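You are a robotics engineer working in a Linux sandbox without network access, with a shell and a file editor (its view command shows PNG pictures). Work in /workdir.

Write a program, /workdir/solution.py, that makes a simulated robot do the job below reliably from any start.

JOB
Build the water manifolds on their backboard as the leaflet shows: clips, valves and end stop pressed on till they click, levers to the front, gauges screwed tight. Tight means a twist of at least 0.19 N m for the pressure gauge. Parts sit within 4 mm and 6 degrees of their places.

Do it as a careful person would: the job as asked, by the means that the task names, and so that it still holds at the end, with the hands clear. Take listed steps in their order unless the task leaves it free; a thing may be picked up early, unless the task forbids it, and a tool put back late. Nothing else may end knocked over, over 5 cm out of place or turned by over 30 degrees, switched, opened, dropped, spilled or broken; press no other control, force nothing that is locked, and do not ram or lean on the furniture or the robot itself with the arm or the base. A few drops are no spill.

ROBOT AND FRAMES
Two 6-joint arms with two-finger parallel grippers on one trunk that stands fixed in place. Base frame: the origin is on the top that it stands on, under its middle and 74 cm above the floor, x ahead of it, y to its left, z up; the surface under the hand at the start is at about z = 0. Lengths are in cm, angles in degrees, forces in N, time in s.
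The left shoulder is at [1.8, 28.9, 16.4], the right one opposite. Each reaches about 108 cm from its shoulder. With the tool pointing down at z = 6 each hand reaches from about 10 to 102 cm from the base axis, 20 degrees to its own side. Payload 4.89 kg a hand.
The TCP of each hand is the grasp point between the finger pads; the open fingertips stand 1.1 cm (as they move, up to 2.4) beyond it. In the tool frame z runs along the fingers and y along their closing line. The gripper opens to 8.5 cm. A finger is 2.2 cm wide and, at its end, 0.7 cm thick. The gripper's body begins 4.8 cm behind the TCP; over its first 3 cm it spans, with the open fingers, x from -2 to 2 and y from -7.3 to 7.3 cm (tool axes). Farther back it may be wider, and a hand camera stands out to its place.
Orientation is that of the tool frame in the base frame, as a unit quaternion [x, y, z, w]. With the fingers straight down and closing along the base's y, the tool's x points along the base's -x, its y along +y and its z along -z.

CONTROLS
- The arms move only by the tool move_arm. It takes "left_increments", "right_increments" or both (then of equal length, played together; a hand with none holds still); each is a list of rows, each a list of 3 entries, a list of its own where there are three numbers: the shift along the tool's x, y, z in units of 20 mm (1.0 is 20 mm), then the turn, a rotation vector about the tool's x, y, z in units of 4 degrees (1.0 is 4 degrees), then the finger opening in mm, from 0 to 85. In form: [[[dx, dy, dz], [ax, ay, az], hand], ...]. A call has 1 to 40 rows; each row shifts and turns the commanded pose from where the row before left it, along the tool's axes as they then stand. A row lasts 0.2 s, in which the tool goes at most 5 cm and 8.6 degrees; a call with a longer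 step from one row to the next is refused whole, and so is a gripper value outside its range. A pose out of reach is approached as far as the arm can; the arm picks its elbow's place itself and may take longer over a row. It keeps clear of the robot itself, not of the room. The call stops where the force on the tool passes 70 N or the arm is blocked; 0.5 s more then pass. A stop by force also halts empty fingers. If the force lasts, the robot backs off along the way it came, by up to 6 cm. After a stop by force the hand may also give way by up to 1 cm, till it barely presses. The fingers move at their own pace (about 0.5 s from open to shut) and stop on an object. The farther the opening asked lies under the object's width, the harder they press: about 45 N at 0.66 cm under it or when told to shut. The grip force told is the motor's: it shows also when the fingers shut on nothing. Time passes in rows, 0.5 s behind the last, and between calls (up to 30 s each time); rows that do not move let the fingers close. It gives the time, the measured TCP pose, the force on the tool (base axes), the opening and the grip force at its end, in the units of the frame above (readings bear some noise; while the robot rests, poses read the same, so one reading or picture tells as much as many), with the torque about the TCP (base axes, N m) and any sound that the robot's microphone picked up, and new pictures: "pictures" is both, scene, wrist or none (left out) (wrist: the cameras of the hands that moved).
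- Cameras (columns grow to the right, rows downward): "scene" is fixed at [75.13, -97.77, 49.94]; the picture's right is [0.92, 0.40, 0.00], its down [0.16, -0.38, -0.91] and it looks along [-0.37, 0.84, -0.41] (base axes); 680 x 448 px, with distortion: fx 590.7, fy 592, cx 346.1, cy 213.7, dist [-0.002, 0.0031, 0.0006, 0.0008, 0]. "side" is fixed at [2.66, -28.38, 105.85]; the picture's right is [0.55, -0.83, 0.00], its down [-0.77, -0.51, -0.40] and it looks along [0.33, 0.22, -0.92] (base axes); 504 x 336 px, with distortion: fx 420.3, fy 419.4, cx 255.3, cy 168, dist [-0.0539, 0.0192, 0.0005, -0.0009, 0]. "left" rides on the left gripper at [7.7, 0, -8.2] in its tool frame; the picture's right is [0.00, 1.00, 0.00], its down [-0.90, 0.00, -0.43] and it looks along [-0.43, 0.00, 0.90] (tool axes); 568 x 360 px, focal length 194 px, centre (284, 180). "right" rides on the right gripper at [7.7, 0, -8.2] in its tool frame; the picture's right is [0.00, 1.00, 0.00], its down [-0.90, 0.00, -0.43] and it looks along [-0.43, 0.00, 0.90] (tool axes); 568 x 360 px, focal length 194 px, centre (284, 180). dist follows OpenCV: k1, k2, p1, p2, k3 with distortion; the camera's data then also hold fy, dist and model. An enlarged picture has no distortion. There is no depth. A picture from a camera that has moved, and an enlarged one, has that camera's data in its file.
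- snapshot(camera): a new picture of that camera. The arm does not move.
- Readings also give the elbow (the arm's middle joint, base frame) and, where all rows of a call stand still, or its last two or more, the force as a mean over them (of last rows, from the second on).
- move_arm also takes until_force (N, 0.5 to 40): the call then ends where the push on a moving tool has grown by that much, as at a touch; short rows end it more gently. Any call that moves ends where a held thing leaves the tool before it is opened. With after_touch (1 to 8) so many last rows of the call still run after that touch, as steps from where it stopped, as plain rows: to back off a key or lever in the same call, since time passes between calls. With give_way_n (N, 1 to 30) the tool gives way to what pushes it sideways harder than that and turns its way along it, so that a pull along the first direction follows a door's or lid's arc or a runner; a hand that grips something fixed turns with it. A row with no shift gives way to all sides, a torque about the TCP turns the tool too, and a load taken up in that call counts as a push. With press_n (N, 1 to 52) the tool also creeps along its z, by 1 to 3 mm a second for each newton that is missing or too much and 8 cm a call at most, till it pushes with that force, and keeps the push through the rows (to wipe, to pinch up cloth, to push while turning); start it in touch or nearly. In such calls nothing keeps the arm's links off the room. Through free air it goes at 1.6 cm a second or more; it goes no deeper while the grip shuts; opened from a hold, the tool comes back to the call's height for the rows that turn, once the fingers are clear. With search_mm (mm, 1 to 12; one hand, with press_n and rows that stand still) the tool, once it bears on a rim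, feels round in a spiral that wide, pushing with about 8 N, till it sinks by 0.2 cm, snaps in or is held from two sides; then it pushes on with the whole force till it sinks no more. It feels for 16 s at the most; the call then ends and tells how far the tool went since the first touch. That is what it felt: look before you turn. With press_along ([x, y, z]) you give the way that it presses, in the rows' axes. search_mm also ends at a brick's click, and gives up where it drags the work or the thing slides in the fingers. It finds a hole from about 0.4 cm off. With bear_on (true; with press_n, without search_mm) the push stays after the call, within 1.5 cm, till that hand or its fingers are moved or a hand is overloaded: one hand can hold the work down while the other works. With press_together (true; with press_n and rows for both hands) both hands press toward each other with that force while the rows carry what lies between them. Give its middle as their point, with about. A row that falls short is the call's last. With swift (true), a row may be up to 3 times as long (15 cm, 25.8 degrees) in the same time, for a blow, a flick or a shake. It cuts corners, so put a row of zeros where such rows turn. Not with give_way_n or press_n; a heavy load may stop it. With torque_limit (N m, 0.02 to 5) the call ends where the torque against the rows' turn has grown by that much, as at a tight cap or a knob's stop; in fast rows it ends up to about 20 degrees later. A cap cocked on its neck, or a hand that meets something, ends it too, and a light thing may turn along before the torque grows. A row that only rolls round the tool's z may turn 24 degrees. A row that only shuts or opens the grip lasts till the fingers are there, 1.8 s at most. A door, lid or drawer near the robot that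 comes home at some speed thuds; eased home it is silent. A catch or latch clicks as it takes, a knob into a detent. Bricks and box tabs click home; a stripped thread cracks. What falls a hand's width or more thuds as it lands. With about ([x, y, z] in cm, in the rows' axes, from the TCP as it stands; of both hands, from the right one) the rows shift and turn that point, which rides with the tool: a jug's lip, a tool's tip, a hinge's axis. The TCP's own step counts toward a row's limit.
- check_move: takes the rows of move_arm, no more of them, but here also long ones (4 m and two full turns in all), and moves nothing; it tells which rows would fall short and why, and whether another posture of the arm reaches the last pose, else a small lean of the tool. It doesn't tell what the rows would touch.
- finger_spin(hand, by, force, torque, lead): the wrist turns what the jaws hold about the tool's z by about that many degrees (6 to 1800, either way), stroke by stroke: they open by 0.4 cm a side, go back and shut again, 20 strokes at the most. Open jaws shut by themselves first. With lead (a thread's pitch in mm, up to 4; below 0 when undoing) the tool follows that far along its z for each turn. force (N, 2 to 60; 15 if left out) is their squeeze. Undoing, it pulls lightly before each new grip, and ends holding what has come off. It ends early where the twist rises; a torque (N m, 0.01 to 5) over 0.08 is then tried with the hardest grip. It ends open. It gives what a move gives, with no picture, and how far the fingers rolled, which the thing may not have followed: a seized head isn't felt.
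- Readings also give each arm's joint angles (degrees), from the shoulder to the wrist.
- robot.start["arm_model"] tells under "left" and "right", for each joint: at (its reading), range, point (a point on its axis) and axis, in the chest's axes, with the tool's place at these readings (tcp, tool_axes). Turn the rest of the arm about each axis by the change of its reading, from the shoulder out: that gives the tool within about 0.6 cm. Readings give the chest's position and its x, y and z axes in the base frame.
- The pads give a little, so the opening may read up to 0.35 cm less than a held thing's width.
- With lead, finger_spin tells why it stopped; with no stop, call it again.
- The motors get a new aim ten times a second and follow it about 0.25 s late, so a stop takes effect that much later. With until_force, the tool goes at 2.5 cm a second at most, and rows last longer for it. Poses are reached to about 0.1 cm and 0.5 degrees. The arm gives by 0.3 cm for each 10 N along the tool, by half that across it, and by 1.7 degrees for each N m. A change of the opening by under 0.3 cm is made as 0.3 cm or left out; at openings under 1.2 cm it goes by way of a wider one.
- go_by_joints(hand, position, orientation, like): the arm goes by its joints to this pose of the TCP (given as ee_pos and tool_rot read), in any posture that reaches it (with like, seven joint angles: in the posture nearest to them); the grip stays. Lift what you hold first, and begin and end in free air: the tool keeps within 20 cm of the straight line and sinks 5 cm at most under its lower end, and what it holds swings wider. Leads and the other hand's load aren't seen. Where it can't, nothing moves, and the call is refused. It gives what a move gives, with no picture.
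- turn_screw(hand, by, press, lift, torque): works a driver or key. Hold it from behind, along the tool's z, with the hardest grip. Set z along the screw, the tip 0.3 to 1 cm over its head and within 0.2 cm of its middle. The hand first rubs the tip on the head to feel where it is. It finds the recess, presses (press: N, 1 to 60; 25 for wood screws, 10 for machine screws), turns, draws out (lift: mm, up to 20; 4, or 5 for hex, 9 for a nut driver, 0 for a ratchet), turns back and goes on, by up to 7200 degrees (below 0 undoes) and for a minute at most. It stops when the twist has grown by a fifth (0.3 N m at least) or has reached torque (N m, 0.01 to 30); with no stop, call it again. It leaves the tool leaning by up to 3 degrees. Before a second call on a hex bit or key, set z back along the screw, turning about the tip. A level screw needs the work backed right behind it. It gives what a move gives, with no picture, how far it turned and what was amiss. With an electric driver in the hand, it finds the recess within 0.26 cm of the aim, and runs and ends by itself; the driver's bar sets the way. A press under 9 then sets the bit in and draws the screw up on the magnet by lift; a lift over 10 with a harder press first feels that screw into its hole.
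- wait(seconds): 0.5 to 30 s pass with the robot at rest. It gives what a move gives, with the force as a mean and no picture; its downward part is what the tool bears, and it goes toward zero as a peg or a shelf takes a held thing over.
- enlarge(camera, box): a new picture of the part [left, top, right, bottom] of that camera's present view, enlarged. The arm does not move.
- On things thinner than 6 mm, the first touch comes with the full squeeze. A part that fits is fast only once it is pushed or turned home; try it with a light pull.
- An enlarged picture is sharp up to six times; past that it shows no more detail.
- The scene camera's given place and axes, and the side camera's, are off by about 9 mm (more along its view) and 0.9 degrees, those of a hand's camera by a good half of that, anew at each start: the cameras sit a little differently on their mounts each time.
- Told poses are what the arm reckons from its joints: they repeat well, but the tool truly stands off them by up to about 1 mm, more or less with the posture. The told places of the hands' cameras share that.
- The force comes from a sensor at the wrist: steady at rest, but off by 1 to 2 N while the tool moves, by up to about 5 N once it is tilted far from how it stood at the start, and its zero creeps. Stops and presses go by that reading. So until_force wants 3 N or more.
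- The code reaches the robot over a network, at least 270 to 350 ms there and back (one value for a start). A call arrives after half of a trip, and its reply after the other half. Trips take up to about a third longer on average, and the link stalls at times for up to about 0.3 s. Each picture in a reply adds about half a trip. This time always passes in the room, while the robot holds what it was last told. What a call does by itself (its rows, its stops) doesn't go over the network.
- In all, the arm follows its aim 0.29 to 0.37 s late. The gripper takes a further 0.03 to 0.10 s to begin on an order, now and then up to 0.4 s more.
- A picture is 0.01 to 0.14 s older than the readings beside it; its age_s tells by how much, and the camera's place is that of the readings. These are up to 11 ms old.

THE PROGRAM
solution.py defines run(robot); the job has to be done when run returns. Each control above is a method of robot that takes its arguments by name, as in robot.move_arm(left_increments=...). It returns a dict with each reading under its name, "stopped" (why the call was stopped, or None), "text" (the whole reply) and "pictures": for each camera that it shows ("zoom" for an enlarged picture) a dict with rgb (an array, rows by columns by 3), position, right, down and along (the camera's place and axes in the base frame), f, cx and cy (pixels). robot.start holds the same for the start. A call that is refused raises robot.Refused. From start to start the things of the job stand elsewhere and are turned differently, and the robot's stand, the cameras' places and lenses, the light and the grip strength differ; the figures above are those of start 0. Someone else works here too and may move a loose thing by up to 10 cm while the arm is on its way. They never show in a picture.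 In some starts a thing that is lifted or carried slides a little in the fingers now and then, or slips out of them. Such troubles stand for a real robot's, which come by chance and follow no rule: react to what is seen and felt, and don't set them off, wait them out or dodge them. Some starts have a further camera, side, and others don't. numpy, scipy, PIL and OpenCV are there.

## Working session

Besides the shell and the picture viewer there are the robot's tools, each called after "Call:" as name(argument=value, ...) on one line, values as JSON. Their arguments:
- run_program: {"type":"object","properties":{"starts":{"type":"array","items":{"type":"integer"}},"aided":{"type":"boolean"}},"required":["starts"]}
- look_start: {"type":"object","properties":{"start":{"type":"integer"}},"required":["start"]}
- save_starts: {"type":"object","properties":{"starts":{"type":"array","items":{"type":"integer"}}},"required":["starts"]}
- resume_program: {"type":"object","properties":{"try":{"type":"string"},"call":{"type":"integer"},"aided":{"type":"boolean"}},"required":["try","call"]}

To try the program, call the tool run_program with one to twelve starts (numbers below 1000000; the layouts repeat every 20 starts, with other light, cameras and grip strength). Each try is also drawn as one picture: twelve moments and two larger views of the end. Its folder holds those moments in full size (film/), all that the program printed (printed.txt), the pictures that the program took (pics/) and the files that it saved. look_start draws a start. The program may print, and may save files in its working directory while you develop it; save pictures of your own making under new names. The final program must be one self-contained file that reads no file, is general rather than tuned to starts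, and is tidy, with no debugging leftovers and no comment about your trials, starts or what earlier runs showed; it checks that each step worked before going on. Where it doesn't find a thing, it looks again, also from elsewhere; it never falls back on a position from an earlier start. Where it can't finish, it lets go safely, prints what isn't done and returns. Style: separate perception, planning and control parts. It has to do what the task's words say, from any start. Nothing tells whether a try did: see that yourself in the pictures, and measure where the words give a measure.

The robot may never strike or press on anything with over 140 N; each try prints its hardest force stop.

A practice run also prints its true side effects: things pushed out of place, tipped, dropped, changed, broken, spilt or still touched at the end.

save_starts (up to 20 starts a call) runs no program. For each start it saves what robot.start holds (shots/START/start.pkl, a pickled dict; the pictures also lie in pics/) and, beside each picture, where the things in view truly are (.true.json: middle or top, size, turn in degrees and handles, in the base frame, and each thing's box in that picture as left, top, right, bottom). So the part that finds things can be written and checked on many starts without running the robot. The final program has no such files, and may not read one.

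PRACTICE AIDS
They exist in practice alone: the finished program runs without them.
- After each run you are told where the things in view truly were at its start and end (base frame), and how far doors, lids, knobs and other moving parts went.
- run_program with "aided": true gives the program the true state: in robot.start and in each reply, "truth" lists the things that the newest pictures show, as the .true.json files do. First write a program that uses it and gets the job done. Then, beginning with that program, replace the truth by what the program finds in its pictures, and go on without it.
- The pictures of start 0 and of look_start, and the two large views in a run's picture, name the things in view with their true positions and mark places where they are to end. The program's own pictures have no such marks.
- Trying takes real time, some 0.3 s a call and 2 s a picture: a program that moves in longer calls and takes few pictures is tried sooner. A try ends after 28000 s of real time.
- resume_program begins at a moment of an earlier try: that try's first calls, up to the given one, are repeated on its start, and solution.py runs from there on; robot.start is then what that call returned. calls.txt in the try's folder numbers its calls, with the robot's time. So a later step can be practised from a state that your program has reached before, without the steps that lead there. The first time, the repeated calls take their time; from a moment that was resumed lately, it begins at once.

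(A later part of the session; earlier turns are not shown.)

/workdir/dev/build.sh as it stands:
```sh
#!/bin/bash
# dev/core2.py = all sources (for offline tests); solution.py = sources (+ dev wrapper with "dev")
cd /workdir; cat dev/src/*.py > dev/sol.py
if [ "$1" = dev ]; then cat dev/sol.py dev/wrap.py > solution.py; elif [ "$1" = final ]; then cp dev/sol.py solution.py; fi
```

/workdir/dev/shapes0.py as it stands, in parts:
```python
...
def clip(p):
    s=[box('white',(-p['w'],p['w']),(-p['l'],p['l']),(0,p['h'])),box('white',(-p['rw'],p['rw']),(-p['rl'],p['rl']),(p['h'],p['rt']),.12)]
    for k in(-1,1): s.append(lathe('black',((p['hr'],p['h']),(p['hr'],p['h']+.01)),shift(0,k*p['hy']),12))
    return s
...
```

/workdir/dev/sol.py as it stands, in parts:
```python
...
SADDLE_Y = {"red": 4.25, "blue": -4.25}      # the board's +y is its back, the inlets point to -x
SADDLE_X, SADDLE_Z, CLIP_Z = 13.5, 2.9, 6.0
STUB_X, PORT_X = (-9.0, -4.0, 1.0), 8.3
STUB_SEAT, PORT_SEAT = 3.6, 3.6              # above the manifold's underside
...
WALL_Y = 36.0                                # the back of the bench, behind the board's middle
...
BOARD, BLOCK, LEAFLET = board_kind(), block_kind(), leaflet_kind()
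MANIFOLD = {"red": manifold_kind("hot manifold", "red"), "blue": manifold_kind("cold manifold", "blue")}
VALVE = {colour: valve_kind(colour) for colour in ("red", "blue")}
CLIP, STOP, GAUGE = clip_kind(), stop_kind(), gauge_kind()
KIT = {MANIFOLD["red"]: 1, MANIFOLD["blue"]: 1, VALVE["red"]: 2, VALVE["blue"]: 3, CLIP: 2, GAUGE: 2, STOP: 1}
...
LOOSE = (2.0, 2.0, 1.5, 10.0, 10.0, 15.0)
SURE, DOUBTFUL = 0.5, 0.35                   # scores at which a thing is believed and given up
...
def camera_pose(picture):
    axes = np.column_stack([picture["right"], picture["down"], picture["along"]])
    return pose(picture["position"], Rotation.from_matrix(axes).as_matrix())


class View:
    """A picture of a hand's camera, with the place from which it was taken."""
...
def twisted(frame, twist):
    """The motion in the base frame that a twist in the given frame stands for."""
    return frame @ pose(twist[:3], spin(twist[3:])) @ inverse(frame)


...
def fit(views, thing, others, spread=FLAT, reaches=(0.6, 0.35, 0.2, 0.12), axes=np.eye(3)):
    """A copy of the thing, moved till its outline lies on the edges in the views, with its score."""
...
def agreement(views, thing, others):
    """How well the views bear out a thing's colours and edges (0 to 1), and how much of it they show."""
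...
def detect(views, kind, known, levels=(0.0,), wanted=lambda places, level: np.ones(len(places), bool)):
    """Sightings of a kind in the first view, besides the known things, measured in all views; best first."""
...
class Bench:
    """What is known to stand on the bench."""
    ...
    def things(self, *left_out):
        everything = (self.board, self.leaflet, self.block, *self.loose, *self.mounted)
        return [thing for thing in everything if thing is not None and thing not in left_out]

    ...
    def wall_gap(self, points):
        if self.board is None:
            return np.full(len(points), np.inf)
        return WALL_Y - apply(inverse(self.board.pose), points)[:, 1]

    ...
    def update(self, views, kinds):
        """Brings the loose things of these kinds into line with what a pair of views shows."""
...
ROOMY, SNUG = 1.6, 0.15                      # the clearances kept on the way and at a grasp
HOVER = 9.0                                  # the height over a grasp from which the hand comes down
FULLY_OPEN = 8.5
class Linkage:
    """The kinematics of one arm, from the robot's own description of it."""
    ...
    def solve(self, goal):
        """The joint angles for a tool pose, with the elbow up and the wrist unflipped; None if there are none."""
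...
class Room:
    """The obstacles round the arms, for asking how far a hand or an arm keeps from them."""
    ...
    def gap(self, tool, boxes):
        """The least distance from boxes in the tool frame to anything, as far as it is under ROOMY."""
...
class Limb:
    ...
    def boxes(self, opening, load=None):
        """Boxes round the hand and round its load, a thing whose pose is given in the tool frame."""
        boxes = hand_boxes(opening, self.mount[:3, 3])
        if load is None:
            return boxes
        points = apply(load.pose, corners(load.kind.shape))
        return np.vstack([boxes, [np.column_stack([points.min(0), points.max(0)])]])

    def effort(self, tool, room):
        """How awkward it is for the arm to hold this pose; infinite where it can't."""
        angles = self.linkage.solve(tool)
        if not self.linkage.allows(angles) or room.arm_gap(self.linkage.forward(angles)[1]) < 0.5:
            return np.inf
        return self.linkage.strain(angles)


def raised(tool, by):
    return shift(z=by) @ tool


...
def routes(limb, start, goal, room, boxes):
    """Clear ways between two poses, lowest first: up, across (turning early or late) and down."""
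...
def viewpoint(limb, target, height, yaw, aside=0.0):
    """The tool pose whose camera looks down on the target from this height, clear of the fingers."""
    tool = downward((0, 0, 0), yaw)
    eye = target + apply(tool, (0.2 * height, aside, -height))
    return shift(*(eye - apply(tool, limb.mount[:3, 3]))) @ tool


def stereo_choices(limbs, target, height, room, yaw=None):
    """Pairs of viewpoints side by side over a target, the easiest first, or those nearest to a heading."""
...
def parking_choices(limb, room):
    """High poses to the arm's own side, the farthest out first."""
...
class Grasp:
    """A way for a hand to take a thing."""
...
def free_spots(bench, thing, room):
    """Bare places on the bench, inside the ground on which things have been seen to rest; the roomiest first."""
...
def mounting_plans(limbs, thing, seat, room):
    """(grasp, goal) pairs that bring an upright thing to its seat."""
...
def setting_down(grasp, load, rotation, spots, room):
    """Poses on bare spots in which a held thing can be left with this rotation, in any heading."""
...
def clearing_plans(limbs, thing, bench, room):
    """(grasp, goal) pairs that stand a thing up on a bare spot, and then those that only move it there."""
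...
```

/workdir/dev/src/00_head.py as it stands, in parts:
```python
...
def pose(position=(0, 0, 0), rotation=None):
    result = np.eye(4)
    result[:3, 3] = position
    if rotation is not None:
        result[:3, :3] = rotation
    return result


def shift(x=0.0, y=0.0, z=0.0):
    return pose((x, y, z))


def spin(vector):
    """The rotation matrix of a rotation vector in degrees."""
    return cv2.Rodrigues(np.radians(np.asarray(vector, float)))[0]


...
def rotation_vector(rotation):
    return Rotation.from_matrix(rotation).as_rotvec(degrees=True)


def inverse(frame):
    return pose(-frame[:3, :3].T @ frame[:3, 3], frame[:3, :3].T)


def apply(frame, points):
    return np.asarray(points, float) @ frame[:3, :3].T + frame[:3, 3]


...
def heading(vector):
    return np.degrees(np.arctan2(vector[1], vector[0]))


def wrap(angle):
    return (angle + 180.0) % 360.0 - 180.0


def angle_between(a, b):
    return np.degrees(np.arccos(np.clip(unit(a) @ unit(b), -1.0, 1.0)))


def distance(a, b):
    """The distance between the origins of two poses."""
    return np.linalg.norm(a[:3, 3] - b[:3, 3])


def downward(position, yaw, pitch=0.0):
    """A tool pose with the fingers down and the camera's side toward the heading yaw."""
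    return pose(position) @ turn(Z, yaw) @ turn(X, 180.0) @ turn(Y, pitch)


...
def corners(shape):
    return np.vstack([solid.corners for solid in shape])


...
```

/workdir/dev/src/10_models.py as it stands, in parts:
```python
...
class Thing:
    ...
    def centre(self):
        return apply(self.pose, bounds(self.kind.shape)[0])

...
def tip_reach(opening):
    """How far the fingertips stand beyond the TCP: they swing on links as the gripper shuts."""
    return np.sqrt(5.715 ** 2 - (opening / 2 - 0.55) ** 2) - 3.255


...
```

```bash
cd /workdir; cat > dev/src/40_control.py <<'E'


# ======================================================================================
# Control
# ======================================================================================

SHUT = 0.0


class Setback(Exception):
    """Something didn't go as planned; the step can be tried again after a fresh look."""


class Link:
    """The robot's calls, with the newest readings and the clicks heard so far."""

    def __init__(self, robot):
        self.robot, self.readings, self.clicks = robot, dict(robot.start), 0

    def call(self, name, **arguments):
        reply = getattr(self.robot, name)(**arguments)
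        self.readings.update(reply)
        heard = str(reply.get("heard"))
        self.clicks += heard.count("snap") + heard.count("click")
        return reply


class Arm(Limb):
    """One arm with its gripper and its camera."""

    def __init__(self, link, side):
        self.link, self.side = link, side
        self.offset = np.zeros(3)            # from the arm's own reckoning to the frame shared by both
        self.asked = FULLY_OPEN
        self.load = None
        start = link.robot.start
        chest = pose(start["chest position"], np.transpose(start["chest axes"]))
        super().__init__(side, Linkage(start["arm_model"][side], chest),
                         inverse(self.tool) @ camera_pose(start["pictures"][side]))

    def reading(self, name):
        return np.array(self.link.readings[f"{self.side}_{name}"], float)

    @property
    def tool(self):
        return pose(self.reading("ee_pos") + self.offset, Rotation.from_quat(self.reading("tool_rot")).as_matrix())

    @property
    def opening(self):
        return float(self.reading("gripper_width"))

    @property
    def flipped(self):
        angles = self.linkage.solve(self.tool)
        return angles is None or np.abs(wrap(angles - self.reading("joint angles"))).max() > 30

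    def rows(self, poses, step, swing=8.0):
        """The rows that lead the tool through these poses, at most so far and so much of a turn at a time."""
        rows, last = [], self.tool
        for goal in poses:
            change = inverse(last) @ goal
            shove, twist = change[:3, 3], rotation_vector(change[:3, :3])
            count = int(max(np.linalg.norm(shove) / step, np.linalg.norm(twist) / swing)) + 1
            rows += [[(shove @ spin(twist * k / count) / count / 2).tolist(), (twist / count / 4).tolist(),
                      10 * self.asked] for k in range(count)]
            last = goal
        return rows

    def send(self, rows, **options):
        for first in range(0, len(rows), 40):
            reply = self.link.call("move_arm", **{f"{self.side}_increments": rows[first:first + 40]}, **options)
            if reply["stopped"]:
                break
        return reply

    def stay(self, count, **options):
        return self.send([[[0, 0, 0], [0, 0, 0], 10 * self.asked]] * count, **options)

    def can_follow(self, poses):
        """The robot's own word on whether it reaches all these poses and keeps clear of itself."""
        kept = [poses[0]]
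        for here, after in zip(poses[1:], poses[2:]):
            if distance(kept[-1], after) > 12 or np.linalg.norm(rotation_vector(kept[-1][:3, :3].T @ after[:3, :3])) > 45:
                kept.append(here)
        rows = self.rows([*kept, poses[-1]], np.inf, np.inf)
        try:
            reply = self.link.call("check_move", **{f"{self.side}_increments": rows})
        except self.link.robot.Refused:
            return False
        return not any("fall short" in key for key in reply)

    def move(self, poses, step=4.0):
        if len(poses) == 1 and np.abs(poses[0] - self.tool).max() < 0.02:
            return
        reply = self.send(self.rows(poses, step))
        if reply["stopped"] or distance(self.tool, poses[-1]) > 1.0:
            raise Setback(f"the {self.side} arm stopped short: {reply['stopped'] or 'out of reach'}")

    def feel(self, goal, force, step):
        """Goes toward a pose till something pushes back; tells how far above that pose it ended."""
        self.send(self.rows([goal], step), until_force=force)
        return self.tool[2, 3] - goal[2, 3]

    def set_opening(self, opening):
        if opening != self.asked:
            self.asked = min(opening, FULLY_OPEN)
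            self.stay(2)

    def press(self, force, **options):
        self.stay(8, press_n=force, **options)

    def screw(self, angle, torque, lead):
        """Turns what the fingers hold; tells whether the twist rose to the torque."""
        reply = self.link.call("finger_spin", hand=self.side, by=angle, force=25, torque=torque, lead=lead)
        self.asked = self.opening
        return "rose to the torque" in str(reply["stopped"])

    def unflip(self, tool):
        """Goes by the joints to this pose in the usual posture; tells whether the robot would."""
        try:
            self.link.call("go_by_joints", hand=self.side, position=tool[:3, 3].tolist(),
                           orientation=Rotation.from_matrix(tool[:3, :3]).as_quat().tolist(),
                           like=self.linkage.solve(tool).tolist())
        except self.link.robot.Refused:
            return False
        return not self.flipped

    def view(self, point=None, span=None):
        """A picture of the span round a point, or of all that the camera sees."""
        lens = self.link.robot.start["pictures"][self.side]
        size = np.array(lens["rgb"].shape[1::-1])
        local = None if point is None else apply(inverse(self.tool @ self.mount), point)
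        if local is None or lens["f"] * span > 0.95 * size[0] * local[2]:
            picture = self.link.call("snapshot", camera=self.side)["pictures"][self.side]
        else:
            half = size / size[0] * max(lens["f"] * span / local[2], size[0] / 6) / 2
            middle = np.clip(local[:2] / local[2] * lens["f"] + (lens["cx"], lens["cy"]), half, size - half)
            frame = np.concatenate([middle - half, middle + half]).round().astype(int).tolist()
            picture = self.link.call("enlarge", camera=self.side, box=frame)["pictures"]["zoom"]
        return View(picture, self.tool, self.opening, self.mount)


class Pilot:
    """Moves the arms through the room, one at a time, the other parked."""

    def __init__(self, link, bench):
        self.bench = bench
        self.arms = [Arm(link, side) for side in ("left", "right")]
        self.astray = set(self.arms)         # the arms that aren't parked

    def path(self, arm, start, goal, room, load=None):
        return next(routes(arm, start, goal, room, arm.boxes(arm.asked if load is None else 5.0, load)), None)

    def travel(self, arm, goal):
        """Takes an arm to a pose by a clear way; tells whether there is one."""
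        self.engage(arm)
        for legs in itertools.islice(routes(arm, arm.tool, goal, Room(self.bench), arm.boxes(arm.opening, arm.load)), 4):
            if arm.can_follow(sum(legs, [])):
                self.astray.add(arm)
                for leg in legs:
                    arm.move(leg, 4.0 if arm.load is None else 2.5)
                return True
        return False

    def engage(self, arm):
        for other in self.astray - {arm}:
            self.park(other)

    def park(self, arm):
        self.astray.discard(arm)
        others, self.astray = self.astray, set()
        for tool in parking_choices(arm, Room(self.bench)):
            if self.travel(arm, tool):
                break
        self.astray = others

    def look(self, target, span, arms=None, yaw=None):
        """A pair of views down on a place, and the arm that took them."""
        height = float(np.clip(0.62 * span, 19, 36))
        for arm, pair in stereo_choices(arms or self.arms, target, height, Room(self.bench), yaw)[:16]:
            pair.sort(key=lambda tool: distance(tool, arm.tool))
            views = []
            for tool in pair:
                if not self.travel(arm, tool):
                    break
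                arm.set_opening(FULLY_OPEN)
                views.append(arm.view(target, span))
            else:
                return views, arm
        raise Setback("no camera gets over the place to be looked at")

    def feasible(self, plans, thing):
        """The first of the (grasp, goal) plans that an arm can carry out from where it stands."""
        whole, cleared = Room(self.bench), Room(self.bench, thing)
        for grasp, goal in itertools.islice(plans, 40):
            arm, load = grasp.limb, grasp.load(thing)
            release = goal @ inverse(load.pose)
            there = self.path(arm, arm.tool, raised(grasp.tool, HOVER), whole)
            onward = there and self.path(arm, grasp.tool, raised(release, HOVER / 2), cleared, load)
            if onward:
                self.engage(arm)
                if arm.can_follow([*sum(there, []), grasp.tool, *sum(onward, []), release]):
                    return grasp, goal
        return None
E
cat > dev/src/50_job.py <<'E'


# ======================================================================================
# Job
# ======================================================================================

ATTEMPTS = 8
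TIGHT = 0.26                                 # N m asked of the wrist, for a margin over the 0.19 needed
THREAD_LEAD = 2.5                            # mm a turn
SURVEY = ((-34, 0), (0, -19), (33, -12), (35, 7))                # places round the board, in its frame
FARTHER = ((0, 0), (-26, -22), (-52, 0), (52, -4), (-36, 18), (38, 22), (22, -32), (-12, -34), (50, -24))


@dataclass(eq=False)
class Step:
    """One part of the leaflet: what goes where, and by which means it is made fast."""
    name: str
    kind: Kind
    means: str
    place: np.ndarray                        # in the board's frame, or in that of the step it is built on
    on: "Step" = None
    thing: Thing = None                      # the part, once it is fast


def leaflet_steps():
    tubes = {colour: Step(kind.name, kind, "lay", shift(0, SADDLE_Y[colour], SADDLE_Z))
             for colour, kind in MANIFOLD.items()}
    clips = [Step(f"{side} clip", CLIP, "press", shift(x, 0, CLIP_Z))
             for side, x in (("left", -SADDLE_X), ("right", SADDLE_X))]
    outlets = {"red": (VALVE["red"], VALVE["red"], STOP), "blue": (VALVE["blue"],) * 3}
    fittings = [Step(f"{kind.name} on outlet {k + 1}", kind, "press", shift(STUB_X[k], 0, STUB_SEAT), tubes[colour])
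                for colour in tubes for k, kind in enumerate(outlets[colour])]
    gauges = [Step(f"gauge on the {tube.name}", GAUGE, "screw", shift(PORT_X, 0, PORT_SEAT), tube)
              for tube in tubes.values()]
    return [*tubes.values(), *clips, *fittings, *gauges]


def deviation(thing, seat):
    """How a thing is off its seat: sideways, in height, in tilt and in heading."""
    local = inverse(seat) @ thing.pose
    twist = 0.0 if thing.kind.round else abs(wrap(heading(local[:, 0])))
    return (np.hypot(*local[:2, 3]), local[2, 3], angle_between(local[:3, 2], Z),
            min(twist, 180 - twist) if thing.kind is CLIP else twist)


class Builder:
    def __init__(self, robot):
        self.link, self.bench = Link(robot), Bench()
        self.pilot = Pilot(self.link, self.bench)
        self.steps = leaflet_steps()
        self.trouble = []                    # places near which a lost thing should be
        self.rounds = 0                      # searches so far; each looks from other sides

    # ---- getting to know the bench

    def get_ready(self):
        arms = self.pilot.arms
        for arm in arms:
            arm.move([raised(arm.tool, max(42 - arm.tool[2, 3], 0))])
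        self.pilot.astray.clear()
        self.find_board([arm for arm in arms if not arm.flipped])
        for arm in [arm for arm in arms if arm.flipped]:
            stances = [downward((40, y * np.sign(arm.linkage.base[1]), 44), 180) for y in (30, 40, 50)]
            if not any(self.bench.wall_gap(tool[None, :3, 3])[0] > 20 and arm.unflip(tool) for tool in stances):
                arms.remove(arm)
        self.pilot.astray.update(arms)
        self.find_leaflet()
        for arm in sorted(arms, key=lambda arm: np.linalg.norm(arm.linkage.base - self.bench.board.centre)):
            self.calibrate(arm)
        for place in SURVEY:
            self.scan(self.on_board(*place), 56)

    def on_board(self, x, y, z=2.0):
        return apply(self.bench.board.pose, (x, y, z))

    def find_board(self, arms):
        for (x, y, yaw), arm in itertools.product(((34, 14, 180), (42, 20, 140), (42, 20, 220), (30, 28, 180)), arms):
            if self.pilot.travel(arm, downward((x, y * np.sign(arm.linkage.base[1]), 42), yaw)):
                for glimpse in detect([arm.view()], BOARD, [])[:2]:
                    close = [arm.view(glimpse.centre, 64)]
                    board = max([fit(close, glimpse, []), *detect(close, BOARD, [])], key=lambda thing: thing.score)
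                    if board.score > SURE + 0.05:
                        self.bench.board = board
                        return
        raise Setback("the backboard wasn't found")

    def find_leaflet(self):
        """The leaflet stands behind the board; till it is seen, the whole space there is taken for it."""
        board = self.bench.board

        def behind(places, _):
            x, y, _ = apply(inverse(board.pose), places).T
            return (np.abs(x) < 25) & (y > 10) & (y < WALL_Y - 4)

        self.bench.leaflet = Thing(LEAFLET, board.pose @ shift(y=19))
        for side in (0, 30, -30):
            views, _ = self.pilot.look(self.on_board(0, 13, 14), 66, yaw=heading(-board.pose[:, 1]) + side)
            for leaflet in detect(views, LEAFLET, [], wanted=behind):
                if leaflet.score > SURE and angle_between(leaflet.pose[:3, 1], board.pose[:3, 1]) < 35:
                    self.bench.leaflet = leaflet
                    return

    def calibrate(self, arm):
        """Finds how a hand's camera sits, and ties the arm's reckoning to the board."""
        bench, views = self.bench, []
        inward = heading(arm.linkage.base - bench.board.centre)
        for x, height, side in ((0, 34, 0), (-12, 21, 75), (12, 30, 110), (12, 21, -75), (-12, 30, -110), (0, 23, 0)):
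            for slack in (1.0, 0.7, 0.4):
                if self.pilot.travel(arm, viewpoint(arm, self.on_board(x, -1, 3), height, inward + side * slack)):
                    views.append(arm.view(self.on_board(x / 2, 0, 3), 1.45 * height))
                    break
        mount, board = calibrate(views, bench.board, [bench.leaflet], arm.mount) if views else (None, None)
        if len(views) < 3 or board.score < SURE:
            raise Setback(f"the {arm.side} camera couldn't be calibrated")
        arm.mount = mount
        if bench.footing:
            arm.offset = bench.board.pose[:3, 3] - board.pose[:3, 3]
        else:
            bench.board = board
            bench.footing.append(board.centre[:2])

    def scan(self, target, span, arms=None, yaw=None):
        """Looks at a place and notes the loose things there."""
        views, arm = self.pilot.look(target, span, arms, yaw)
        self.bench.update(views, [kind for kind in KIT if sum(t.kind is kind for t in self.bench.mounted) < KIT[kind]])
        return views, arm

    def search(self, kind):
        """Looks for a thing of a kind: where it was lost, then all over the bench, from new sides each time."""
        self.rounds += 1
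        near = [thing.centre for thing in self.bench.loose if thing.kind in VALVE.values()][:1]
        block = [self.bench.block.centre] if self.bench.block else near
        places = [(place, span) for span in (36, 56) for place in self.trouble[::-1]]
        places += [(place, 36) for place in block if kind is STOP or kind in VALVE.values()]
        places += [(self.on_board(*place), 52) for place in SURVEY + FARTHER]
        for place, span in places:
            try:
                self.scan(place, span, yaw=180 + 75 * ((self.rounds + 1) % 3 - 1))
            except Setback:
                continue
            if any(thing.kind is kind for thing in self.bench.loose):
                return
        raise Setback(f"no {kind.name} was found")

    def inspect(self, thing, arms):
        """A close look at a loose thing; gives it as now measured, with the views and the arm."""
        views, arm = self.scan(thing.centre, 24 + 1.3 * thing.radius, arms, self.across(thing))
        self.trouble = [thing.centre]
        found = [other for other in self.bench.loose if other.kind is thing.kind and other is not thing
                 and np.linalg.norm(other.centre - thing.centre) < 3]
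        if thing in self.bench.loose:
            self.bench.loose.remove(thing)
        if not found:
            raise Setback(f"the {thing.kind.name} isn't where it was")
        return min(found, key=lambda other: np.linalg.norm(other.centre - thing.centre)), views, arm

    def across(self, thing):
        """For a long thing, the heading of a hand whose picture it crosses from left to right."""
        if thing.kind not in MANIFOLD.values():
            return None
        return heading(thing.pose[:, 0]) + (90 if thing.pose[1, 0] > 0 else -90)

    # ---- handling

    def pick(self, thing, grasp, views):
        """Takes a thing, after a last look from right above it."""
        arm, bench = grasp.limb, self.bench
        if not self.pilot.travel(arm, raised(grasp.tool, HOVER)):
            raise Setback(f"there is no way to the {thing.kind.name}")
        view, others = arm.view(thing.centre, 10 + 2 * thing.radius), bench.things(thing)
        if agreement([view], thing, others)[1] > 0.3:
            latest = fit([*views, view], thing, others, reaches=(0.3, 0.15, 0.12))
            if agreement([view], latest, others)[0] < DOUBTFUL:
                raise Setback(f"the {thing.kind.name} has moved")
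            grasp.tool = shift(*(latest.centre - thing.centre)) @ grasp.tool
            if not thing.kind.round:
                grasp.tool = twisted(pose(latest.centre), (0, 0, 0, *rotation_vector(
                    latest.pose[:3, :3] @ thing.pose[:3, :3].T))) @ grasp.tool
            thing.pose = latest.pose
        arm.set_opening(grasp.opening)
        arm.feel(raised(grasp.tool, 3.0), 7, 0.5)
        if arm.tool[2, 3] > grasp.tool[2, 3] + 3.3 or arm.feel(grasp.tool, 7, 0.3) > 0.3:
            raise Setback(f"the fingers met something on the way to the {thing.kind.name}")
        load = grasp.load(thing)
        missed = (inverse(arm.tool) @ grasp.tool)[:3, 3] * (1, 0, 1)
        arm.set_opening(SHUT)
        if abs(arm.opening - grasp.width + 0.05) > 0.4:
            arm.set_opening(grasp.opening)
            raise Setback(f"the fingers didn't shut on the {thing.kind.name}")
        bench.loose.remove(thing)
        arm.load = Thing(thing.kind, shift(*missed) @ load.pose)
        return self.held_pose(arm, arm.load)

    def held_pose(self, arm, guess):
        """The held thing as the hand's camera sees it, posed in the tool frame."""
        thing = Thing(guess.kind, arm.tool @ guess.pose)
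        view = arm.view(apply(arm.tool, (0, 0, 2.5)), 15 + 0.6 * thing.radius)
        thing = fit([view], thing, [], (0.5, 0.05, 0.5, 0.5, 6, 6), (0.5, 0.3, 0.15, 0.1, 0.08), arm.tool[:3, :3])
        return Thing(thing.kind, inverse(arm.tool) @ thing.pose, thing.score)

    def carry(self, arm, goal, first_sight):
        """Brings the held thing over its goal and gives the tool pose that sets it there."""
        width = arm.opening
        arrived = self.pilot.travel(arm, raised(goal @ inverse(arm.load.pose), HOVER / 2))
        if arm.opening < width - 0.5:
            raise Setback(f"the {arm.load.kind.name} slipped out of the fingers")
        if not arrived:
            raise Setback(f"there is no way for the {arm.load.kind.name}")
        sight = self.held_pose(arm, first_sight)
        slide = sight.pose @ inverse(first_sight.pose)
        points = apply(first_sight.pose, corners(sight.kind.shape))
        if np.linalg.norm(apply(slide, points) - points, axis=1).max() > 0.2 and sight.score > DOUBTFUL:
            arm.load.pose = slide @ arm.load.pose
        return goal @ inverse(arm.load.pose)

    def let_go(self, arm):
        """Opens the fingers a little and draws the hand straight up."""
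        if arm.asked == SHUT:
            arm.set_opening(arm.opening + 1.0)
        arm.load = None
        arm.move([raised(arm.tool, HOVER)], 2.0)

    def put_down(self, arm, tool):
        arm.move([raised(tool, 1.5)], 1.5)
        arm.feel(raised(tool, -1.0), 4, 0.15)
        self.bench.loose.append(Thing(arm.load.kind, arm.tool @ arm.load.pose))
        self.let_go(arm)

    def clear(self, thing, arm, views):
        """Stands a thing up on a bare spot or moves it there; failing that, moves its nearest neighbour."""
        for arms in ([arm], [other for other in self.pilot.arms if other is not arm]):
            plan = self.pilot.feasible(clearing_plans(arms, thing, self.bench, Room(self.bench, thing)), thing)
            if plan:
                grasp, goal = plan
                first_sight = self.pick(thing, grasp, views)
                self.put_down(grasp.limb, self.carry(grasp.limb, goal, first_sight))
                return True
        return False

    # ---- making fast

    def lay(self, arm, tool):
        arm.move([raised(tool, 3.4)], 1.5)
        if arm.feel(raised(tool, -0.5), 8, 0.2) > 0.35:
            arm.press(12, search_mm=4)

    def press(self, arm, tool):
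        clicks, mouth = self.link.clicks, 1.2 if arm.load.kind is CLIP else 1.9
        arm.move([raised(tool, mouth + 0.8)], 1.5)
        if arm.feel(raised(tool, -0.2), 6, 0.12) > mouth - 0.25:
            arm.press(20, search_mm=4)
        for force in (22, 36, 50):
            height = arm.tool[2, 3] - tool[2, 3]
            if height < (0.15 if self.link.clicks > clicks else -0.5):
                break
            arm.press(force)
        return self.link.clicks > clicks

    def screw(self, arm, tool):
        arm.move([raised(tool, 2.2)], 1.5)
        arm.feel(tool, 4, 0.12)
        return any(arm.screw(900, TIGHT, THREAD_LEAD) for _ in range(4))

    def push_home(self, step, thing, arm):
        """Presses on a part's top with the shut fingertips; tells whether it clicked."""
        clicks, room = self.link.clicks, Room(self.bench, thing)
        top = apply(thing.pose, (0, 0, corners(thing.kind.shape)[:, 2].max() + tip_reach(SHUT)))
        tools = [downward(top, heading(self.seat(step)[:, 0]) + yaw) for yaw in range(0, 360, 90)]
        for tool in sorted(tools, key=lambda tool: arm.effort(tool, room)):
            if room.gap(raised(tool, -1.0), arm.boxes(SHUT)) > SNUG and self.pilot.travel(arm, raised(tool, 4)):
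                arm.set_opening(SHUT)
                arm.feel(raised(tool, -1.0), 6, 0.2)
                for force in (30, 50):
                    arm.press(force)
                arm.move([raised(arm.tool, HOVER)], 2.0)
                break
        return self.link.clicks > clicks

    # ---- the steps

    def seat(self, step):
        return (self.bench.board.pose if step.on is None else step.on.thing.pose) @ step.place

    def sight_at_seat(self, step, arm):
        """The part of a step as it now sits on or near its seat; None if it isn't there."""
        seat = self.seat(step)
        ideal = Thing(step.kind, seat)
        views, _ = self.pilot.look(ideal.centre, 20 + 1.5 * ideal.radius, [arm], heading(-self.bench.board.pose[:, 1]))
        others = self.bench.things(step.thing)
        sights = [fit(views, Thing(step.kind, raised(seat, z)), others, LOOSE, (0.5, 0.3, 0.2, 0.12))
                  for z in (0.0, 0.9, 1.8)]
        best = max(sights, key=lambda thing: thing.score)
        return best if best.score > DOUBTFUL else None

    def attempt(self, step):
        bench, pilot, seat = self.bench, self.pilot, self.seat(step)
        if not any(thing.kind is step.kind for thing in bench.loose):
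            self.search(step.kind)
        thing = min((thing for thing in bench.loose if thing.kind is step.kind),
                    key=lambda thing: np.linalg.norm(thing.centre - seat[:3, 3]) + 100 * (thing.lean > 25))
        rough = pilot.feasible(mounting_plans(pilot.arms, thing, seat, Room(bench, thing)), thing)
        thing, views, arm = self.inspect(thing, [rough[0].limb] if rough else None)
        plan = pilot.feasible(mounting_plans([arm], thing, seat, Room(bench, thing)), thing)
        if plan is None:
            if not self.clear(thing, arm, views):
                raise Setback(f"the {thing.kind.name} can't be taken as it lies")
            return
        grasp, goal = plan
        first_sight = self.pick(thing, grasp, views)
        tool = self.carry(arm, goal, first_sight)
        self.trouble.append(seat[:3, 3])
        fast = getattr(self, step.means)(arm, tool) is not False
        self.let_go(arm)
        self.confirm(step, arm, fast)

    def confirm(self, step, arm, fast):
        """Checks by eye that a part sits in its place, and presses it home if it stands proud."""
        seat = self.seat(step)
        for last in (False, True):
            thing = self.sight_at_seat(step, arm)
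            if thing is None:
                raise Setback("it isn't on its seat")
            aside, height, tilt, twist = deviation(thing, seat)
            lined_up = aside < 0.35 and tilt < 6 and twist < 5.5
            if lined_up and abs(height) < 0.3 and (fast or last):
                if step.means == "lay":
                    seat = seat @ shift(x=np.clip((inverse(seat) @ thing.pose)[0, 3], -0.25, 0.25))
                step.thing = Thing(step.kind, seat)
                self.bench.mounted.append(step.thing)
                return
            self.bench.loose.append(thing)
            if last or step.means != "press" or not lined_up:
                raise Setback(f"it sits {aside:.1f} cm aside, {height:.1f} cm high and {max(tilt, twist):.0f} degrees off")
            fast = self.push_home(step, thing, arm)
            self.bench.loose.remove(thing)

    def recover(self):
        """Leaves both hands empty and clear; what one still holds is set down on a bare spot."""
        for arm in self.pilot.arms:
            if arm.load is not None and arm.opening < 0.5:
                self.trouble.append(arm.tool[:3, 3] * (1, 1, 0) + 2 * Z)
            elif arm.load is not None:
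                held, room = Thing(arm.load.kind, arm.tool @ arm.load.pose), Room(self.bench)
                grasp = Grasp(arm, arm.tool, arm.opening, arm.opening + 1.0, 0.0)
                spots = free_spots(self.bench, held, room)
                for goal in setting_down(grasp, arm.load, held.pose[:3, :3], spots, room):
                    if self.pilot.travel(arm, raised(goal @ inverse(arm.load.pose), HOVER / 2)):
                        self.put_down(arm, goal @ inverse(arm.load.pose))
                        break
            if arm.tool[2, 3] < 22 or arm.load is not None:
                self.let_go(arm)

    def build(self):
        self.get_ready()
        for step in self.steps:
            for _ in range(ATTEMPTS):
                try:
                    self.attempt(step)
                except Setback as setback:
                    print(f"{step.name}: {setback}")
                    self.recover()
                if step.thing is not None:
                    break
            else:
                return


def run(robot):
    builder = Builder(robot)
    try:
        builder.build()
    except Setback as setback:
        print(f"stopped: {setback}")
    for arm in list(builder.pilot.astray):
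        builder.pilot.park(arm)
    undone = [step.name for step in builder.steps if step.thing is None]
    print("not done: " + ", ".join(undone) if undone else "all steps done and checked")
E
cat > dev/wrap.py <<'E'


# ---------------- dev only ----------------
import pickle, time, traceback, builtins
np.set_printoptions(precision=2, suppress=True, linewidth=200)
_trace = []; _log = dict(views=[], events=[]); _st = dict(n=0, t=0, truth=[], b=None)
def _t(*a):
    _trace.append('[%d %.0fs] ' % (_st['n'], _st['t']) + ' '.join(str(x) for x in a))
def _th(t):
    return None if t is None else '%s c=%s yaw=%.1f lean=%.1f s=%.2f' % (t.kind.name, t.centre.round(2), heading(t.pose[:, 0]), t.lean, t.score)
def _pk(t): return None if t is None else (t.kind.name, t.pose.copy(), t.score)
def _snap(b): return dict(board=_pk(b.board), leaflet=_pk(b.leaflet), block=_pk(b.block), loose=[_pk(t) for t in b.loose], mounted=[_pk(t) for t in b.mounted], footing=list(b.footing))
def _near(c):
    T = [t for t in _st['truth'] if np.linalg.norm(np.array(t['centre']) - c) < 4 and 'block' not in t['name']]
    return [(t['name'][:6], t['centre'], t['yaw'], t['tilt']) for t in sorted(T, key=lambda t: np.linalg.norm(np.array(t['centre']) - c))[:1]]
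class _Robot:
    def __init__(s, r): s._r = r; s.start = r.start; s.Refused = r.Refused
    def __getattr__(s, name):
        def f(**k):
            try: r = getattr(s._r, name)(**k)
            except s.Refused as e:
                _t('REFUSED', name, str(e)[:200]); raise
            _st['n'] += 1; _st['t'] = r.get('time_s', _st['t'])
            if r.get('truth'): _st['truth'] = r['truth']
            h = k.get('hand') or ('left' if 'left_increments' in k else 'right')
            o = {a: b for a, b in k.items() if 'increments' not in a and a not in ('box', 'camera', 'hand')}
            if name == 'check_move':
                if 'fall short' in r['text']: _t('   check:', r['text'][:150])
            elif name not in ('enlarge', 'snapshot') and (o or r['stopped'] or r.get('heard')):
                _t('  ', name[:6], h[0], o, 'p', r[h + '_ee_pos'], 'F', r[h + '_contact_force'], 'Mz', r[h + '_moment'][2], 'w', r[h + '_gripper_width'], str(r['stopped'] or '')[:90], r.get('heard') or '', [(a, r[a]) for a in r if a.startswith(('fingers', 'search', 'felt'))] or '')
            return r
        return f
_vi = View.__init__
def _view_init(s, picture, tool, opening, mount):
    _vi(s, picture, tool, opening, mount); s.id = len(_log['views'])
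    _log['views'].append(dict(png=cv2.imencode('.jpg', picture['rgb'], [cv2.IMWRITE_JPEG_QUALITY, 96, cv2.IMWRITE_JPEG_SAMPLING_FACTOR, cv2.IMWRITE_JPEG_SAMPLING_FACTOR_444])[1], f=picture['f'], cx=picture['cx'], cy=picture['cy'], tool=tool, opening=opening, mount=mount, call=_st['n'], truth=_st['truth'], bench=_snap(_st['b'].bench) if _st['b'] else None))
View.__init__ = _view_init
def _hook(cls, name, after=None, before=None):
    g = getattr(cls, name)
    def f(*a, **k):
        if before: before(*a, **k)
        r = g(*a, **k)
        if after: after(r, *a, **k)
        return r
    setattr(cls, name, f)
_nv = lambda: 'v%d' % (len(_log['views']) - 1)
_hook(Builder, '__init__', lambda r, s, robot: _st.update(b=s))
_hook(Builder, 'find_board', lambda r, s, a: _t('board', _nv(), _th(s.bench.board)))
_hook(Builder, 'find_leaflet', lambda r, s: _t('leaflet', _nv(), _th(s.bench.leaflet)))
_hook(Builder, 'calibrate', lambda r, s, a: _t('calib', a.side, _nv(), a.mount[:3, 3], 'off', a.offset, _th(s.bench.board)))
_hook(Builder, 'get_ready', lambda r, s: [_t('   known', _th(t)) for t in [s.bench.block] + s.bench.loose])
_hook(Builder, 'scan', lambda r, s, p, span, *a, **k: _t(' scan', r[1].side, _nv(), np.round(p), round(span), 'loose', len(s.bench.loose)))
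_hook(Builder, 'attempt', before=lambda s, step: _t('== attempt', step.name))
_hook(Builder, 'inspect', lambda r, s, t, a: _t(' inspect', _th(r[0]), _near(r[0].centre)))
_hook(Builder, 'pick', lambda r, s, t, g, v: _t(' picked', _nv(), g.limb.side, 'w %.2f/%.2f open %.1f cost %.1f' % (g.limb.opening, g.width, g.opening, g.cost), 'hdg %.0f tilt %.0f' % (heading(g.tool[:, 0]), angle_between(g.tool[:3, 2], -Z)), _near(t.centre)))
def _held(r, s, arm, guess):
    d = r.pose @ inverse(arm.load.pose); w = Thing(r.kind, arm.tool @ arm.load.pose)
    _t('  held', _nv(), 'd', r.centre - arm.load.centre, 'rot', rotation_vector(d[:3, :3]).round(1), 's %.2f' % r.score, 'nominal', w.centre, '%.1f' % heading(w.pose[:, 0]), _near(w.centre))
_hook(Builder, 'held_pose', _held)
_hook(Builder, 'carry', lambda r, s, a, g, f: _t(' carried; tool', r[:3, 3]))
_hook(Builder, 'sight_at_seat', lambda r, s, step, a: _t(' seat', _nv(), r and np.round(deviation(r, s.seat(step)), 2), r and round(r.score, 2), _near(Thing(step.kind, s.seat(step)).centre), 'ideal', Thing(step.kind, s.seat(step)).centre))
_run = run
def print(*a):
    _t('PRINT', *a); builtins.print(*a)
def run(robot):
    c = time.process_time()
    try: _run(_Robot(robot))
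    except Exception:
        print(traceback.format_exc()[-900:])
    builtins.print('cpu %.0fs views %d' % (time.process_time() - c, len(_log['views'])))
    open('trace.txt', 'w').write('\n'.join(_trace).replace('np.float64', '') + '\n'); pickle.dump(_log, open('log.pkl', 'wb'))
E
dev/build.sh dev; python3 -c "import solution"; df -h /workdir | tail -1
```

```text
/dev/vda        252G  1.8G   80G   3% /
```

Call:
run_program(starts=[0], aided=true)

```text
start 0: the program ran to its end; ended at 373 s after 183 calls; force stops 0; side effects: none; picture: runs/010_start0/film.png
truly, at the start (base frame, cm): hot manifold middle [28.6, -19.3, 2.8], turned -53.0 degrees; cold manifold middle [17.7, -24.8, 2.8], turned -41.0 degrees; saddle clip middle [49.2, -29.8, 1.1], turned -53.0 degrees; saddle clip middle [67.3, -24.0, 1.1], turned -29.0 degrees; ball valve middle [14.1, 11.2, 6.0], turned -24.0 degrees; ball valve middle [22.0, 14.3, 6.0], turned -24.0 degrees; ball valve middle [18.9, 22.2, 6.0], turned -24.0 degrees; ball valve middle [19.6, 8.8, 6.0], turned -24.0 degrees; ball valve middle [24.4, 19.8, 6.0], turned -24.0 degrees; end stop middle [16.7, 17.1, 3.3], turned -24.0 degrees; pressure gauge middle [52.0, -44.4, 2.1], turned -71.0 degrees; pressure gauge middle [74.7, -37.7, 2.1], turned -164.0 degrees; manifold leaflet middle [56.1, 2.2, 13.3], turned -47.0 degrees; valve block middle [19.4, 15.9, 1.4], turned -24.0 degrees
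truly, at the end (base frame, cm): hot manifold middle [28.6, -19.3, 2.8], turned -53.0 degrees; cold manifold middle [17.7, -24.8, 2.8], turned -41.0 degrees; saddle clip middle [49.2, -29.8, 1.1], turned -53.0 degrees; saddle clip middle [67.3, -24.0, 1.1], turned -29.0 degrees; ball valve middle [14.1, 11.2, 6.0], turned -24.0 degrees; ball valve middle [22.0, 14.3, 6.0], turned -24.0 degrees; ball valve middle [18.9, 22.2, 6.0], turned -24.0 degrees; ball valve middle [19.6, 8.8, 6.0], turned -24.0 degrees; ball valve middle [24.4, 19.8, 6.0], turned -24.0 degrees; end stop middle [16.7, 17.1, 3.3], turned -24.0 degrees; pressure gauge middle [52.0, -44.4, 2.1], turned -71.0 degrees; pressure gauge middle [74.7, -37.7, 2.1], turned -164.0 degrees; valve block middle [19.4, 15.9, 1.4], turned -24.0 degrees; manifold leaflet middle [56.1, 2.2, 13.3], turned -47.0 degrees
hot manifold: the hot manifold can't be taken as it lies
hot manifold: the hot manifold can't be taken as it lies
hot manifold: the hot manifold can't be taken as it lies
hot manifold: the hot manifold can't be taken as it lies
hot manifold: the hot manifold can't be taken as it lies
hot manifold: the hot manifold can't be taken as it lies
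hot manifold: the hot manifold can't be taken as it lies
hot manifold: the hot manifold can't be taken as it lies
not done: hot manifold, cold manifold, left clip, right clip, red valve on outlet 1, red valve on outlet 2, end stop on outlet 3, blue valve on outlet 1, blue valve on outlet 2, blue valve on outlet 3, gauge on the hot manifold, gauge on the cold manifold
cpu 138s views 40
```

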